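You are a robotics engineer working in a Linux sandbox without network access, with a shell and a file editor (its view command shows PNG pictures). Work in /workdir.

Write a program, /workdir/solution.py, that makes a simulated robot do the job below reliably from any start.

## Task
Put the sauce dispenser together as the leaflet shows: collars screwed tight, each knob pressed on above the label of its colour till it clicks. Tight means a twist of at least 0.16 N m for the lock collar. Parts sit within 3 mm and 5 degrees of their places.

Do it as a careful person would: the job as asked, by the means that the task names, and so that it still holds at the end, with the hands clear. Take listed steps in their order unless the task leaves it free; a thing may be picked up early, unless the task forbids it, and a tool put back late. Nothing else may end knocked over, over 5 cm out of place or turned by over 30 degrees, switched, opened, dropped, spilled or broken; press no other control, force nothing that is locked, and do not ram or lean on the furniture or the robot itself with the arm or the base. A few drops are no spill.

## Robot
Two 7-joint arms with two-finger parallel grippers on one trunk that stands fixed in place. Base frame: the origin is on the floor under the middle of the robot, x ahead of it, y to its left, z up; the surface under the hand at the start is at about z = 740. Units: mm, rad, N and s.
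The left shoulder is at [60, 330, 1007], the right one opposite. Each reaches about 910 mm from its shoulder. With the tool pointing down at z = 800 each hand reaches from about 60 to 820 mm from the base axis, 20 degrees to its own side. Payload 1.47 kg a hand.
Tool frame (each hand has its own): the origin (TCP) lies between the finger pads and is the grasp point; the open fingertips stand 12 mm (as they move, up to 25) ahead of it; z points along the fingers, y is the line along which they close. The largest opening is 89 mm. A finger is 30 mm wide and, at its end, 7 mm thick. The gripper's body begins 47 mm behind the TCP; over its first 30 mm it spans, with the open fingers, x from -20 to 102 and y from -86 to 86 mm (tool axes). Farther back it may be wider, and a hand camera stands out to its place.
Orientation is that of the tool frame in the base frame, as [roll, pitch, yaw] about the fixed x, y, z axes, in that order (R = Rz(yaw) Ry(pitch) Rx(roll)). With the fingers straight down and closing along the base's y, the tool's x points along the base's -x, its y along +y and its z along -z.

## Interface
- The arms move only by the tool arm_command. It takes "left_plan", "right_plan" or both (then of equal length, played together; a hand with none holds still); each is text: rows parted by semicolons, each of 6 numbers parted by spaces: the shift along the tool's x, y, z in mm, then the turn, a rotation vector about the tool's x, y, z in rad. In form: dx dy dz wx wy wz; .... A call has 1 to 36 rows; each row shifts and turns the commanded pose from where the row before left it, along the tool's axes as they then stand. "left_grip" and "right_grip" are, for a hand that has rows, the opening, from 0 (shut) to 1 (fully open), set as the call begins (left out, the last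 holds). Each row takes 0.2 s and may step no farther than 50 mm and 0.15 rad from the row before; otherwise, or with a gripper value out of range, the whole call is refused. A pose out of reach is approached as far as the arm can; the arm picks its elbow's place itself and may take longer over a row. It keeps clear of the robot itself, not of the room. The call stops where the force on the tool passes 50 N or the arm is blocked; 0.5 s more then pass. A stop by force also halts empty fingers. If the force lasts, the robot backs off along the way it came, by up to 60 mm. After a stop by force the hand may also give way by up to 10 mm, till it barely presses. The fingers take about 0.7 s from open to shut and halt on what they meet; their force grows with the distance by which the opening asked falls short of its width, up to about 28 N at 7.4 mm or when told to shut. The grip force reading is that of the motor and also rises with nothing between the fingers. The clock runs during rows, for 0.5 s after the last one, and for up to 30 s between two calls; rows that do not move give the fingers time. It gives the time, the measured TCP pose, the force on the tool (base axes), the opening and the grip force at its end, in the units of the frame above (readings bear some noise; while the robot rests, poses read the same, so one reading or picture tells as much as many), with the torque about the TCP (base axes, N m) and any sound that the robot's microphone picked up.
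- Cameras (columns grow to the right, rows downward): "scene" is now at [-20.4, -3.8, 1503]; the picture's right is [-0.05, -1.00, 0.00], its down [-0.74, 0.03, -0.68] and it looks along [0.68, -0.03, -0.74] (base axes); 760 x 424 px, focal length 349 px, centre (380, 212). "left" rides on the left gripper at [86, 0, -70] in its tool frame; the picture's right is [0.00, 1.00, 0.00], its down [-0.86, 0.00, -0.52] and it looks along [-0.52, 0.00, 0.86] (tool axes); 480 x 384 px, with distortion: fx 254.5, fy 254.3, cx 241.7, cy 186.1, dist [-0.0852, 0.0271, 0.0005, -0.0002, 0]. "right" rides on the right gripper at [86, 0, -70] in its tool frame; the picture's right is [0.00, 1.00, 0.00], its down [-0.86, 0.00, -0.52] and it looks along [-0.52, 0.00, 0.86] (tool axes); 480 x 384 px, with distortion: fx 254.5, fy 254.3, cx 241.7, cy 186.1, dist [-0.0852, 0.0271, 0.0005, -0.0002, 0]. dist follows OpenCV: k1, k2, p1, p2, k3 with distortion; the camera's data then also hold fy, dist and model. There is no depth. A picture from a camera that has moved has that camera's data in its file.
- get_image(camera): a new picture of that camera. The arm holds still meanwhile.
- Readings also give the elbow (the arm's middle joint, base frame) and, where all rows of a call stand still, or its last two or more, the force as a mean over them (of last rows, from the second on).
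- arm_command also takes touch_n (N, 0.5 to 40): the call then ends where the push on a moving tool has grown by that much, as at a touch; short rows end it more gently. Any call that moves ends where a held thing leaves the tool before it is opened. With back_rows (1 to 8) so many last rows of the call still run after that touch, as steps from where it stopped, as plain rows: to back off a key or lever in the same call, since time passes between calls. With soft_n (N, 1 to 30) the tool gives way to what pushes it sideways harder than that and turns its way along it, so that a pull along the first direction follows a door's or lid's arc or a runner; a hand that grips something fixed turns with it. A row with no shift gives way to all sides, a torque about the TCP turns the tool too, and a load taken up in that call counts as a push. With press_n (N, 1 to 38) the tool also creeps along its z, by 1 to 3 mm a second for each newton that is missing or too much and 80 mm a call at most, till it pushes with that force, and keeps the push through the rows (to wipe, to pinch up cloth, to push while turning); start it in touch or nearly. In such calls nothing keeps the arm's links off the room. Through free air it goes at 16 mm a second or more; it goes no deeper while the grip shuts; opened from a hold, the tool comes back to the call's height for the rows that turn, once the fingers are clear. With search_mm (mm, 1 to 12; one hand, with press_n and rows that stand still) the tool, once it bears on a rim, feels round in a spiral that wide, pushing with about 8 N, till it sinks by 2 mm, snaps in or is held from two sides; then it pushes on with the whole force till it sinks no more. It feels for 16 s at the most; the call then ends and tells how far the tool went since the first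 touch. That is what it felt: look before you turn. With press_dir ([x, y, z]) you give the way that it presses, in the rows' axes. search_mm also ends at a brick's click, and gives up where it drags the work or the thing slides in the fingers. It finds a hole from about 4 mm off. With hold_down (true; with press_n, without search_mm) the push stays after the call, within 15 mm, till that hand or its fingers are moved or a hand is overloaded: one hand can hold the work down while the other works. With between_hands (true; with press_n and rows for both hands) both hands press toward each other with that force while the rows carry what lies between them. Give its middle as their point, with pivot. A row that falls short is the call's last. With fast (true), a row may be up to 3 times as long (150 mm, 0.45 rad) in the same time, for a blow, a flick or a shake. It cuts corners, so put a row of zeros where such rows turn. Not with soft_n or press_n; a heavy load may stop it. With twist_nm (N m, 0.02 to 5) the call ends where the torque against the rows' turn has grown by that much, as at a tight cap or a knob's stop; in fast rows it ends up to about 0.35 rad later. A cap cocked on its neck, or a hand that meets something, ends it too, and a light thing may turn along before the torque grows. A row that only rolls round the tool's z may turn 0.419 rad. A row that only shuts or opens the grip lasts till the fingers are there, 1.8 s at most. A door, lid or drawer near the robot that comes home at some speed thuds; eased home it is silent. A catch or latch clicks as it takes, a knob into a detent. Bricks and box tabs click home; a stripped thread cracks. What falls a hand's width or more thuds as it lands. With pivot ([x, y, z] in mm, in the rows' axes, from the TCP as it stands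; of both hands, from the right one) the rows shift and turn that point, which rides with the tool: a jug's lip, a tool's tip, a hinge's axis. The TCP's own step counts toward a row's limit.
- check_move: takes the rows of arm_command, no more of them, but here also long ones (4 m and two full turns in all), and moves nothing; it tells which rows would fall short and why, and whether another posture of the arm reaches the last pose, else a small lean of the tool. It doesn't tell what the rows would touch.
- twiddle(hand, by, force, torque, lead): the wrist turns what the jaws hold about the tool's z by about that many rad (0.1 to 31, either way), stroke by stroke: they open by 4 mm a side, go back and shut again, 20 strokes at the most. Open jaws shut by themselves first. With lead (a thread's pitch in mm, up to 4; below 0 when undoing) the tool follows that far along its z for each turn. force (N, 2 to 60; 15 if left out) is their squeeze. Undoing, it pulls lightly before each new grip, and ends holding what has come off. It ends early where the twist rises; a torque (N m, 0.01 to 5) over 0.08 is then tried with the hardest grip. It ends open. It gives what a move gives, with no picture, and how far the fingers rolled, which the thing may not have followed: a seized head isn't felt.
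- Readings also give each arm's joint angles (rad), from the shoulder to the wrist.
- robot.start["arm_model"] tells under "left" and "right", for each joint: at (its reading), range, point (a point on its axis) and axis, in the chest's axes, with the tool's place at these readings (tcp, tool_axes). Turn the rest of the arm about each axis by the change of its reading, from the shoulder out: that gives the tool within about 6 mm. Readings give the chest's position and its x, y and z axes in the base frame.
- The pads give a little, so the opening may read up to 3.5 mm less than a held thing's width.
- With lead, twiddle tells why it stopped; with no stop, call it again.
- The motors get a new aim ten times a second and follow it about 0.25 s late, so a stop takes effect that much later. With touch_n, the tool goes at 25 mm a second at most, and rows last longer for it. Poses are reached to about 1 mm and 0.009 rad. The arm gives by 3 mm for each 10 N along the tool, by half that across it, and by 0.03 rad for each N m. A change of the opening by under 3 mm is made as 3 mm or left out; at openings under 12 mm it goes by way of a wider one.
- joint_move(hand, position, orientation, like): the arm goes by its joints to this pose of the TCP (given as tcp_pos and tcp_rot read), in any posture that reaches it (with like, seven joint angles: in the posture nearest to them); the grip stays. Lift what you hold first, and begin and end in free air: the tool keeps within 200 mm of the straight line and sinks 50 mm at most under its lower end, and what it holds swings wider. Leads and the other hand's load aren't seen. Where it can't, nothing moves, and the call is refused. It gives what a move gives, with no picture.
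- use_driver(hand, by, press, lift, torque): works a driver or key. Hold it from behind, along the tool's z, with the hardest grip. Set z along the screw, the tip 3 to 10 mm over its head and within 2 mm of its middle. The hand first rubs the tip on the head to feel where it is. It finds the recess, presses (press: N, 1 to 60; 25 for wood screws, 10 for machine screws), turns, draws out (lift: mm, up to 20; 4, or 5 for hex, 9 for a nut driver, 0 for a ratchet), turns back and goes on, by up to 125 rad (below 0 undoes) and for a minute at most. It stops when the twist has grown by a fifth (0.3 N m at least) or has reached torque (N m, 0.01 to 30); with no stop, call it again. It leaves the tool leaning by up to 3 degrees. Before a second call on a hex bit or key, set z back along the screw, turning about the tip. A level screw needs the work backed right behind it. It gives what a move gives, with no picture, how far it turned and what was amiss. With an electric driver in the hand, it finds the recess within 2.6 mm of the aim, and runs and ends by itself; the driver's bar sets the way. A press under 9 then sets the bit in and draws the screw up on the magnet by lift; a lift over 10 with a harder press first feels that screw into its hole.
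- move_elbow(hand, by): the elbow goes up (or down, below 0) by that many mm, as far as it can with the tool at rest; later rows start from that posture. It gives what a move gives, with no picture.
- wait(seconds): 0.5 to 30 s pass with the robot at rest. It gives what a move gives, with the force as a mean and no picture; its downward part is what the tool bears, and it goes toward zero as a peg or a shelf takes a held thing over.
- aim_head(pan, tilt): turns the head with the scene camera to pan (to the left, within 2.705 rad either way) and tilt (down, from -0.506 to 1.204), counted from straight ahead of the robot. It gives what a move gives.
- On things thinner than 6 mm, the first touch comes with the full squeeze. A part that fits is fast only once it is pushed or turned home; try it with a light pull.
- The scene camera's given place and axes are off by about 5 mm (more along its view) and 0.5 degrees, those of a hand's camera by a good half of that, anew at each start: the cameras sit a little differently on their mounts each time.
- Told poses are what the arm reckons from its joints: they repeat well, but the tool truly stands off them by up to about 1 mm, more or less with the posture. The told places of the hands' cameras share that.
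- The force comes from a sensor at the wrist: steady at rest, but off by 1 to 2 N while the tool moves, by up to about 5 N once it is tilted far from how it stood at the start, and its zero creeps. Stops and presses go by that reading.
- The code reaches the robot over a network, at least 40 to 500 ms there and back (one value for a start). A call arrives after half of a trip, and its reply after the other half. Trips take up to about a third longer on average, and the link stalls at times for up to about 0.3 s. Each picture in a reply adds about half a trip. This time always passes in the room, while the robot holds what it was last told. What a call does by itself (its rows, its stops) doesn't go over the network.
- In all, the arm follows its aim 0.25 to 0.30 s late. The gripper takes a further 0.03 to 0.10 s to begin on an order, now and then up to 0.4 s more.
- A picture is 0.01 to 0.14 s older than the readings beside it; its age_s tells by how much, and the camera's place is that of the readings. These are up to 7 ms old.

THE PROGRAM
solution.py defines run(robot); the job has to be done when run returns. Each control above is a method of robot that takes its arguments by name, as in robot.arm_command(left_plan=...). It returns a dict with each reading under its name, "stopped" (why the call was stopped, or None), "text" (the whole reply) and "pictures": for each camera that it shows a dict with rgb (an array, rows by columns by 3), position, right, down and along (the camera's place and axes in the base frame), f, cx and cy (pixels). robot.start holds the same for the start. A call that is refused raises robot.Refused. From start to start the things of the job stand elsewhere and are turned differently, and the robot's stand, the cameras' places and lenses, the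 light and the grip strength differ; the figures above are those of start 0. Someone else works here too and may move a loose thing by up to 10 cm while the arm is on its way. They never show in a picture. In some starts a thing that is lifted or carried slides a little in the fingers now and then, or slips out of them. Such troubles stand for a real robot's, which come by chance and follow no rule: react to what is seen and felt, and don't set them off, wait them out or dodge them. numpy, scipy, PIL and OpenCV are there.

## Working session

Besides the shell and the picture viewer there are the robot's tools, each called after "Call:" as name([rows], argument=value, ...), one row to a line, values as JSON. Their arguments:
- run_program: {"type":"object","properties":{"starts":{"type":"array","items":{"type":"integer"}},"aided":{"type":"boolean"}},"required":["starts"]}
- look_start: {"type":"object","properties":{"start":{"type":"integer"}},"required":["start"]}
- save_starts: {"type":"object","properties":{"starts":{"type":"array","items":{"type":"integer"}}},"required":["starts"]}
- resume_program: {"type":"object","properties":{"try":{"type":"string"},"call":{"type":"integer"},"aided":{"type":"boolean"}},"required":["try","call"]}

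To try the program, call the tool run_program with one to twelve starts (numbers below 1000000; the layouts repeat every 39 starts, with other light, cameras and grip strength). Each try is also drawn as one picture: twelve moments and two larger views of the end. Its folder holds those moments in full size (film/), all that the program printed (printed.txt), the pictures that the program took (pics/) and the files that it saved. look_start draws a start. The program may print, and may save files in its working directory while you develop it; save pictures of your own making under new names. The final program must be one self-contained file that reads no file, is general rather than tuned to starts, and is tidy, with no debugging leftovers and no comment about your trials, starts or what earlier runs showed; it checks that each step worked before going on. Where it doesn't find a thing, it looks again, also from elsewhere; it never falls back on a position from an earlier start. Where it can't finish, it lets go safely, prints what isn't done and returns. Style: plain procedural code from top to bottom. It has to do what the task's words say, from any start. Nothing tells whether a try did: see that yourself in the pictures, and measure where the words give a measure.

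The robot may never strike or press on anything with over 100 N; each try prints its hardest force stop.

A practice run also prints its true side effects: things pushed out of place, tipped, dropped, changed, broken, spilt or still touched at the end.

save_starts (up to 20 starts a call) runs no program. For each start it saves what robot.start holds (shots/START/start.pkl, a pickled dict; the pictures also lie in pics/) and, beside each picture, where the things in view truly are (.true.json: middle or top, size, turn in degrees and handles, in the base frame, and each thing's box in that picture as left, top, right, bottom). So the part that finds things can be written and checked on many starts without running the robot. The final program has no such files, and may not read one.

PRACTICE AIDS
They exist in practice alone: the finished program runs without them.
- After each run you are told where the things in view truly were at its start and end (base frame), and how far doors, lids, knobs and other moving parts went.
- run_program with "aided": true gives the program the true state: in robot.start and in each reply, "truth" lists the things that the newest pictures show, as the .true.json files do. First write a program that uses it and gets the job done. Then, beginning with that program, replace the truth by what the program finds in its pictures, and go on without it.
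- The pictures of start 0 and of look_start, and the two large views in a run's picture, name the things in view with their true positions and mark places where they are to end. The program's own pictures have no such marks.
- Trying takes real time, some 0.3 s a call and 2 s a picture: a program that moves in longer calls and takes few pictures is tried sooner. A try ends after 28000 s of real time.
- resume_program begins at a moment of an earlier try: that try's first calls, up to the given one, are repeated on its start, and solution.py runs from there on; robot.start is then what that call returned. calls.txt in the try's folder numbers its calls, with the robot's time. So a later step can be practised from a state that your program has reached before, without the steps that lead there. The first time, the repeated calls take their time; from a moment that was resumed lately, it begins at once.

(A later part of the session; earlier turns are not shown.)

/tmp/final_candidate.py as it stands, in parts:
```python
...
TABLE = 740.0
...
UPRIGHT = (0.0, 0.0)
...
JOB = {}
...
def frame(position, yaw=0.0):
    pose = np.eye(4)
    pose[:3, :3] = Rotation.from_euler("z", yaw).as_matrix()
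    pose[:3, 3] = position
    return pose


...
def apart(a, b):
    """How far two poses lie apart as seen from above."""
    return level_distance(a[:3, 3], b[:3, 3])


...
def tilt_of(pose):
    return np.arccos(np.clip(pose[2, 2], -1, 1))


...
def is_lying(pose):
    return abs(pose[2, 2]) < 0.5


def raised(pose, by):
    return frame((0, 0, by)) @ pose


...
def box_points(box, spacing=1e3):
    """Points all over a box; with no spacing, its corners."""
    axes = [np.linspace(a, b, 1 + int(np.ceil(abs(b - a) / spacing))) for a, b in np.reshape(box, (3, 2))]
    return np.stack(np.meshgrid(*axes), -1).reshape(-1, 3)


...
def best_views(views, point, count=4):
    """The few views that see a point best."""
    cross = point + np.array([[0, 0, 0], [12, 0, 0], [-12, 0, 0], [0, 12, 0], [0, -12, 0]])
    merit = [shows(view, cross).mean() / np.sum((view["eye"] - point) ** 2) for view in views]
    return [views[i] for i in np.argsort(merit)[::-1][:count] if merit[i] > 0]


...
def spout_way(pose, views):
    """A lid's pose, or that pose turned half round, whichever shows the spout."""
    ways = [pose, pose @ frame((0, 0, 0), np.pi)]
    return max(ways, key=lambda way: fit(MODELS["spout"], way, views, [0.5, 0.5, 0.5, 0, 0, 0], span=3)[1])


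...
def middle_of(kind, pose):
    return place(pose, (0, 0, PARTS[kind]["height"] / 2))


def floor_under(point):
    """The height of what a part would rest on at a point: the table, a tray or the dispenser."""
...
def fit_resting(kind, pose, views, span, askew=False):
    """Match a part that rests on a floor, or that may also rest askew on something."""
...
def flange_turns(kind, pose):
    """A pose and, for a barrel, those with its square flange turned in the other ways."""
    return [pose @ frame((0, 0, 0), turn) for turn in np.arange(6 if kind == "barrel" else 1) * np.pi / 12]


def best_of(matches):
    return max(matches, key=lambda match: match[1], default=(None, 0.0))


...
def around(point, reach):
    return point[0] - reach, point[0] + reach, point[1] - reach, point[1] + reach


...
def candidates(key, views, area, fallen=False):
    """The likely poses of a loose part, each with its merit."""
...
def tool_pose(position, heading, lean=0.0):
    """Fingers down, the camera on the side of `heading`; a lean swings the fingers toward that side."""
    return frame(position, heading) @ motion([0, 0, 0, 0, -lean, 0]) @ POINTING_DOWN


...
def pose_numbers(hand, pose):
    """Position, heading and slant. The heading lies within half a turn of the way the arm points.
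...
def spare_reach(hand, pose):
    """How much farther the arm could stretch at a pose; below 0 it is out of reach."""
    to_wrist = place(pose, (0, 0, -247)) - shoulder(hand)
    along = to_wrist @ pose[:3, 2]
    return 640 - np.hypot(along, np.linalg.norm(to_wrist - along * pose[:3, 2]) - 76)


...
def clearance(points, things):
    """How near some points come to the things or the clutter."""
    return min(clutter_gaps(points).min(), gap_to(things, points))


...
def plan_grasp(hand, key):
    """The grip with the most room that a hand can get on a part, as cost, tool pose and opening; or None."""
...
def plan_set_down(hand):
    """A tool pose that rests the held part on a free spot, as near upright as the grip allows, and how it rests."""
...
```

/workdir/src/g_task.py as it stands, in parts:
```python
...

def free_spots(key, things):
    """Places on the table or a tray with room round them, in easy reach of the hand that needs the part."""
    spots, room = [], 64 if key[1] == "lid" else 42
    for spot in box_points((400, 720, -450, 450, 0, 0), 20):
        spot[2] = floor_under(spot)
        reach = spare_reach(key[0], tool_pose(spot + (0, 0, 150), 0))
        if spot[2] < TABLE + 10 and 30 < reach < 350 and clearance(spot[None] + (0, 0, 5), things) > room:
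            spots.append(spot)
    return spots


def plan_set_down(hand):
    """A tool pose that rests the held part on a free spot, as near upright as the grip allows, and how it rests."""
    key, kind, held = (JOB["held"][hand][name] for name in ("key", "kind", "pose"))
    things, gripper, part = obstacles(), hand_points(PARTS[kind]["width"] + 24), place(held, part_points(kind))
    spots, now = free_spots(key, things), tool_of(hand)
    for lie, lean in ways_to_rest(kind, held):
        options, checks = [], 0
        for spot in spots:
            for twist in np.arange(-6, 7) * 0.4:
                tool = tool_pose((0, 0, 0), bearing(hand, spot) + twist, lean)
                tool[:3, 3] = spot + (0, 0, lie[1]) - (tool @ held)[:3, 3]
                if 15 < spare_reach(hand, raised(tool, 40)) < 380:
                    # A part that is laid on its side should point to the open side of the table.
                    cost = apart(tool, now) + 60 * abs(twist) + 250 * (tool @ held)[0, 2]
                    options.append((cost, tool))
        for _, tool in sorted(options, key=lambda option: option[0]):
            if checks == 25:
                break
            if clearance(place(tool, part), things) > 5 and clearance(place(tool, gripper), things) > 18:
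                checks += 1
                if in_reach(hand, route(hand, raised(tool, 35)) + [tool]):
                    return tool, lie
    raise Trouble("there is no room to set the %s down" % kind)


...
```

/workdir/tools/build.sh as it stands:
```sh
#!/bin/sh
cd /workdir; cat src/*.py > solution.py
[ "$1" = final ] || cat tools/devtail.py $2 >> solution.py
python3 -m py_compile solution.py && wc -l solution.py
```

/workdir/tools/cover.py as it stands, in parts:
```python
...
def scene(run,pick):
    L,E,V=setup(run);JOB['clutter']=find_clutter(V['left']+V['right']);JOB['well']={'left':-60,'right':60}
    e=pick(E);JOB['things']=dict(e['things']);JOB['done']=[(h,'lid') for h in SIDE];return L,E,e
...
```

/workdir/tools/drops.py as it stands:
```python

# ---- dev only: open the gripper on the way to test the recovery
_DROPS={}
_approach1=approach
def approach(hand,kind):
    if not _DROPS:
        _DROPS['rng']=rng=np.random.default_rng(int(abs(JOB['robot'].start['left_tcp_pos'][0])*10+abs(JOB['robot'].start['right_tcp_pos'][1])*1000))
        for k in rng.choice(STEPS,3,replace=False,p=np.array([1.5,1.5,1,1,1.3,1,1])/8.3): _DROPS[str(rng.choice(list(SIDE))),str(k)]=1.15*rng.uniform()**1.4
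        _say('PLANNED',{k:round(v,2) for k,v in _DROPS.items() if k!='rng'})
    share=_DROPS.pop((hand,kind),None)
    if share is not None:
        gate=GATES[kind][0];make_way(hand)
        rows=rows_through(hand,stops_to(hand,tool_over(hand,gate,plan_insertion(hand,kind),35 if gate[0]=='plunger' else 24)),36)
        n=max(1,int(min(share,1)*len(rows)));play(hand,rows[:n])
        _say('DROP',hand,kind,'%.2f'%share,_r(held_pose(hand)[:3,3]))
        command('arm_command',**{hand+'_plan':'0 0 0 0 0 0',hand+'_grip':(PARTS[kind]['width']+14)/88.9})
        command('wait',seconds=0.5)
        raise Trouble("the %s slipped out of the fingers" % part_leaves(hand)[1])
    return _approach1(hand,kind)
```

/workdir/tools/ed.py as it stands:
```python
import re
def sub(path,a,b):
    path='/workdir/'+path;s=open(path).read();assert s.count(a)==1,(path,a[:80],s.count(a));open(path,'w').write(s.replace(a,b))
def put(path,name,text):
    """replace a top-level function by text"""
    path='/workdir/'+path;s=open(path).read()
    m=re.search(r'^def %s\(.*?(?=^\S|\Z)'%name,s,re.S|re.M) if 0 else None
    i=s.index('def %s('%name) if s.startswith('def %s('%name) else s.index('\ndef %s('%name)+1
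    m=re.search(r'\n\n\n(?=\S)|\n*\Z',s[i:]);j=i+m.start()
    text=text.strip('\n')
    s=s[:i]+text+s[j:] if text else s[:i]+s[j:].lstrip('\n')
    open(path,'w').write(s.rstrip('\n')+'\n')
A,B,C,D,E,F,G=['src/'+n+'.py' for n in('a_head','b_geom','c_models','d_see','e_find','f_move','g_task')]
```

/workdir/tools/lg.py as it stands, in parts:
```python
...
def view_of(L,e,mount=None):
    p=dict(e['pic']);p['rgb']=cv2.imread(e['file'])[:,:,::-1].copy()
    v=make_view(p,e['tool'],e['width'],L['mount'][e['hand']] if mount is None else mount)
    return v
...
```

View /tmp/m.png

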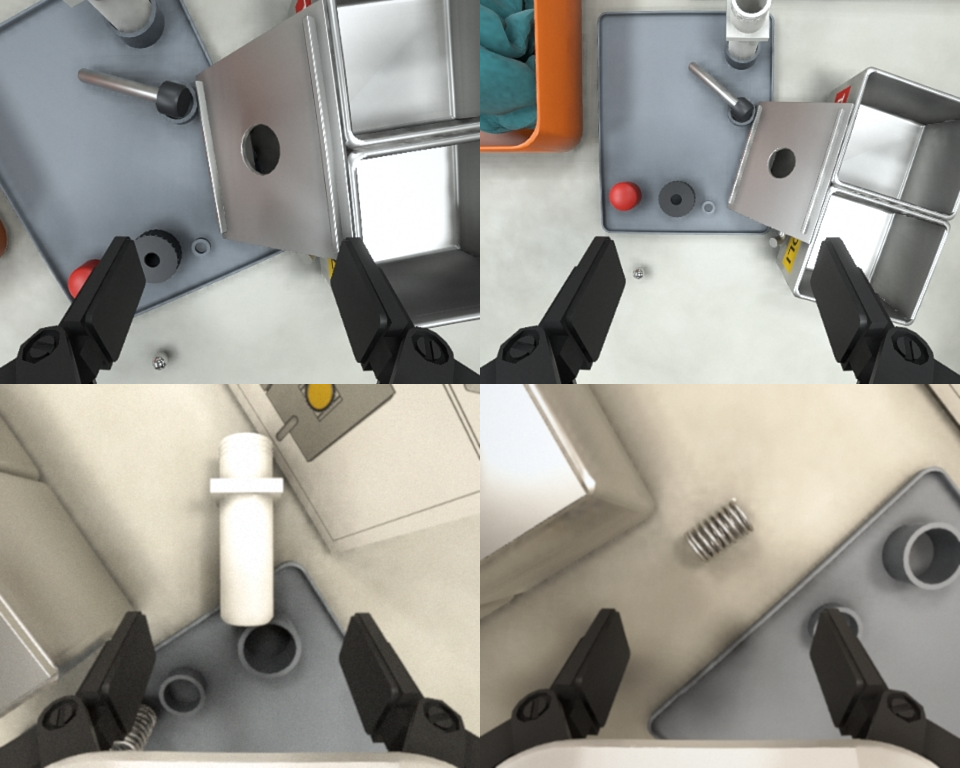

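```bash
cd /workdir; cat > /tmp/e.py <<'E'
exec(open('tools/ed.py').read())
put(E,'refined','''
def fit_askew(kind, pose, views):
    quality = 0.0
    for span in (9, 6, 4):
        pose, quality = best_of(fit_resting(kind, start, views, span, askew=True) for start in flange_turns(kind, pose))
    return pose, quality


def refined(kind, start, merit, views, fallen):
    """The best match near a rough pose, which leaves open which way round the part is, and its merit."""
    middle, lying = middle_of(kind, start), is_lying(start)
    near = best_views(views, middle)
    if kind == "ball" or not near:
        return start, merit + 0.13 if near else 0.0
    if lying:
        ways = [fit_resting(kind, way, near, 4) for way in (start, frame(middle, np.pi) @ frame(-middle) @ start)]
    else:
        ways = [best_of(fit_resting(kind, way, near, 4) for way in flange_turns(kind, start))]
    pose, quality = best_of(ways)
    if fallen and quality > 0.2:
        askew = best_of(fit_askew(kind, way, near) for way, _ in ways)
        pose, quality = askew if askew[1] > quality + 0.08 else (pose, quality)
    if lying and kind in ("spring", "plunger"):
        # Their outlines are faint when they lie, so the look of their bodies counts too.
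        quality = np.sqrt(quality * merit)
    return spout_way(pose, near) if kind == "lid" else pose, quality
''')
put(G,'free_spots','''
def free_spots(key, things):
    """Places on the table or a tray in easy reach of the hand that needs the part, each with the room round it."""
    spots = []
    for spot in box_points((400, 720, -450, 450, 0, 0), 20):
        spot[2] = floor_under(spot)
        reach = spare_reach(key[0], tool_pose(spot + (0, 0, 150), 0))
        if spot[2] < TABLE + 10 and 30 < reach < 350:
            spots.append((spot, clearance(spot[None] + (0, 0, 5), things)))
    return [(spot, room) for spot, room in spots if room > (64 if key[1] == "lid" else 42)]
''')
sub(G,'''        for spot in spots:
            for twist''','''        for spot, room in spots:
            for twist''')
sub(G,'''                    # A part that is laid on its side should point to the open side of the table.
                    cost = apart(tool, now) + 60 * abs(twist) + 250 * (tool @ held)[0, 2]
                    options.append((cost, tool))
''','''                    # A part that cannot be stood up yet goes to a new and roomy place, pointing to the table's front.
                    cost = apart(tool, now) if lie == UPRIGHT else abs(apart(tool, now) - 100) + 4 * max(110 - room, 0)
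                    options.append((cost + 60 * abs(twist) + 250 * (tool @ held)[0, 2], tool))
''')
E
python3 /tmp/e.py; tools/build.sh final; cat > /tmp/t8.py <<'E'
import sys;sys.argv=['x']
exec(open('tools/cover.py').read().split("if __name__=='__main__':\n    if")[0])
import time
L,E,e=scene('031_start141',lambda E:[e for e in E if e['n']==164][0]);JOB['colour']={'left':'red','right':'yellow'}
V=[view_of(L,x) for x in E if 133<x['n']<=164];t=time.time()
for p,q in candidates(('right','barrel'),V,around((789,-44),110),True): print(middle_of('barrel',p),np.degrees(tilt_of(p)),p[:3,2],q,fit_resting('barrel',p,V[-1:],10)[1])
print(time.time()-t)
L,E,e=scene('031_start138',lambda E:[e for e in E if e['n']==511][0]);key='right','spring'
for i in range(3):
    c,tool,o=plan_grasp('right',key);p=JOB['things'].pop(key);print('grasp',c,pose_numbers('right',tool))
    JOB['held']['right']={'key':key,'kind':'spring','pose':np.linalg.inv(tool)@p}
    T=raised(tool,35);JOB['reading']=dict(JOB['reading'],right_tcp_pos=T[:3,3],right_tcp_rot=Rotation.from_matrix(T[:3,:3]).as_euler('xyz'))
    t2,lie=plan_set_down('right');JOB['things'][key]=p=t2@JOB['held'].pop('right')['pose'];print(lie,middle_of('spring',p),p[:3,2])
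    if lie==UPRIGHT: break
E
python3 /tmp/t8.py; grep -h "loose barrel.*tilt 0.0/0" runs/02[89]*/log.txt runs/031*/log.txt | sed 's/.*q \([0-9.]*\).*/\1/' | sort -n | awk '{a[NR]=$1} END{print NR,a[1],a[2],a[3],a[4],a[5],a[int(NR/10)],a[int(NR/2)]}';  grep -h "held barrel" runs/02[89]*/log.txt runs/03*/log.txt | sed 's/.*q \([0-9.]*\).*/\1/' | sort -n | awk '{a[NR]=$1} END{for(i=1;i<=14;i++) printf a[i]" ";print NR,a[int(NR/10)],a[int(NR/2)]}'
```

```text
2067 solution.py
[789.75 -43.63 763.71] 95.65921463161317 [ 0.55  0.83 -0.1 ] 0.5726417434473215 0.5931184861921409
[769.33 -74.34 766.61] 84.61349890813051 [-0.55 -0.83  0.09] 0.33533417063406834 0.3524770479723141
17.349347829818726
grasp 101.23768014299566 [ 642.86 -217.83  767.88   -0.64    0.     -0.  ]
(1.5707963267948966, 12) [ 640.18 -407.36  756.  ] [-0.99  0.13  0.  ]
grasp 42.000000000000014 [ 628.2  -405.76  774.16   -0.13   -0.11   -0.79]
(0.0, 0.0) [ 560. -330.  764.] [-0. -0.  1.]
90 0.33 0.43 0.46 0.49 0.50 0.52 0.66
0.11 0.11 0.12 0.12 0.12 0.12 0.12 0.13 0.13 0.13 0.14 0.14 0.14 0.14 308 0.30 0.40
```

```bash
cd /workdir; awk 'length>120 {print FILENAME": "FNR": "length}' src/*.py; (python3 tools/fuzz.py 51 100 > /tmp/f1.txt 2>&1 &) ; python3 tools/fuzz.py 61 100 2>&1 | tail -8; sleep 45; cat /tmp/f1.txt; cp solution.py /tmp/final_candidate.py; tools/build.sh dev tools/drops.py
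```

```text
61 12 456 15 ['Stopped: the knob of the red pump could not be fitted']
62 14 383 6 []
63 6 139 5 ['Stopped: the spring of the yellow pump could not be fitted']
64 14 557 16 []
51 14 391 11 []
52 14 452 10 []
53 14 532 9 []
2170 solution.py
```

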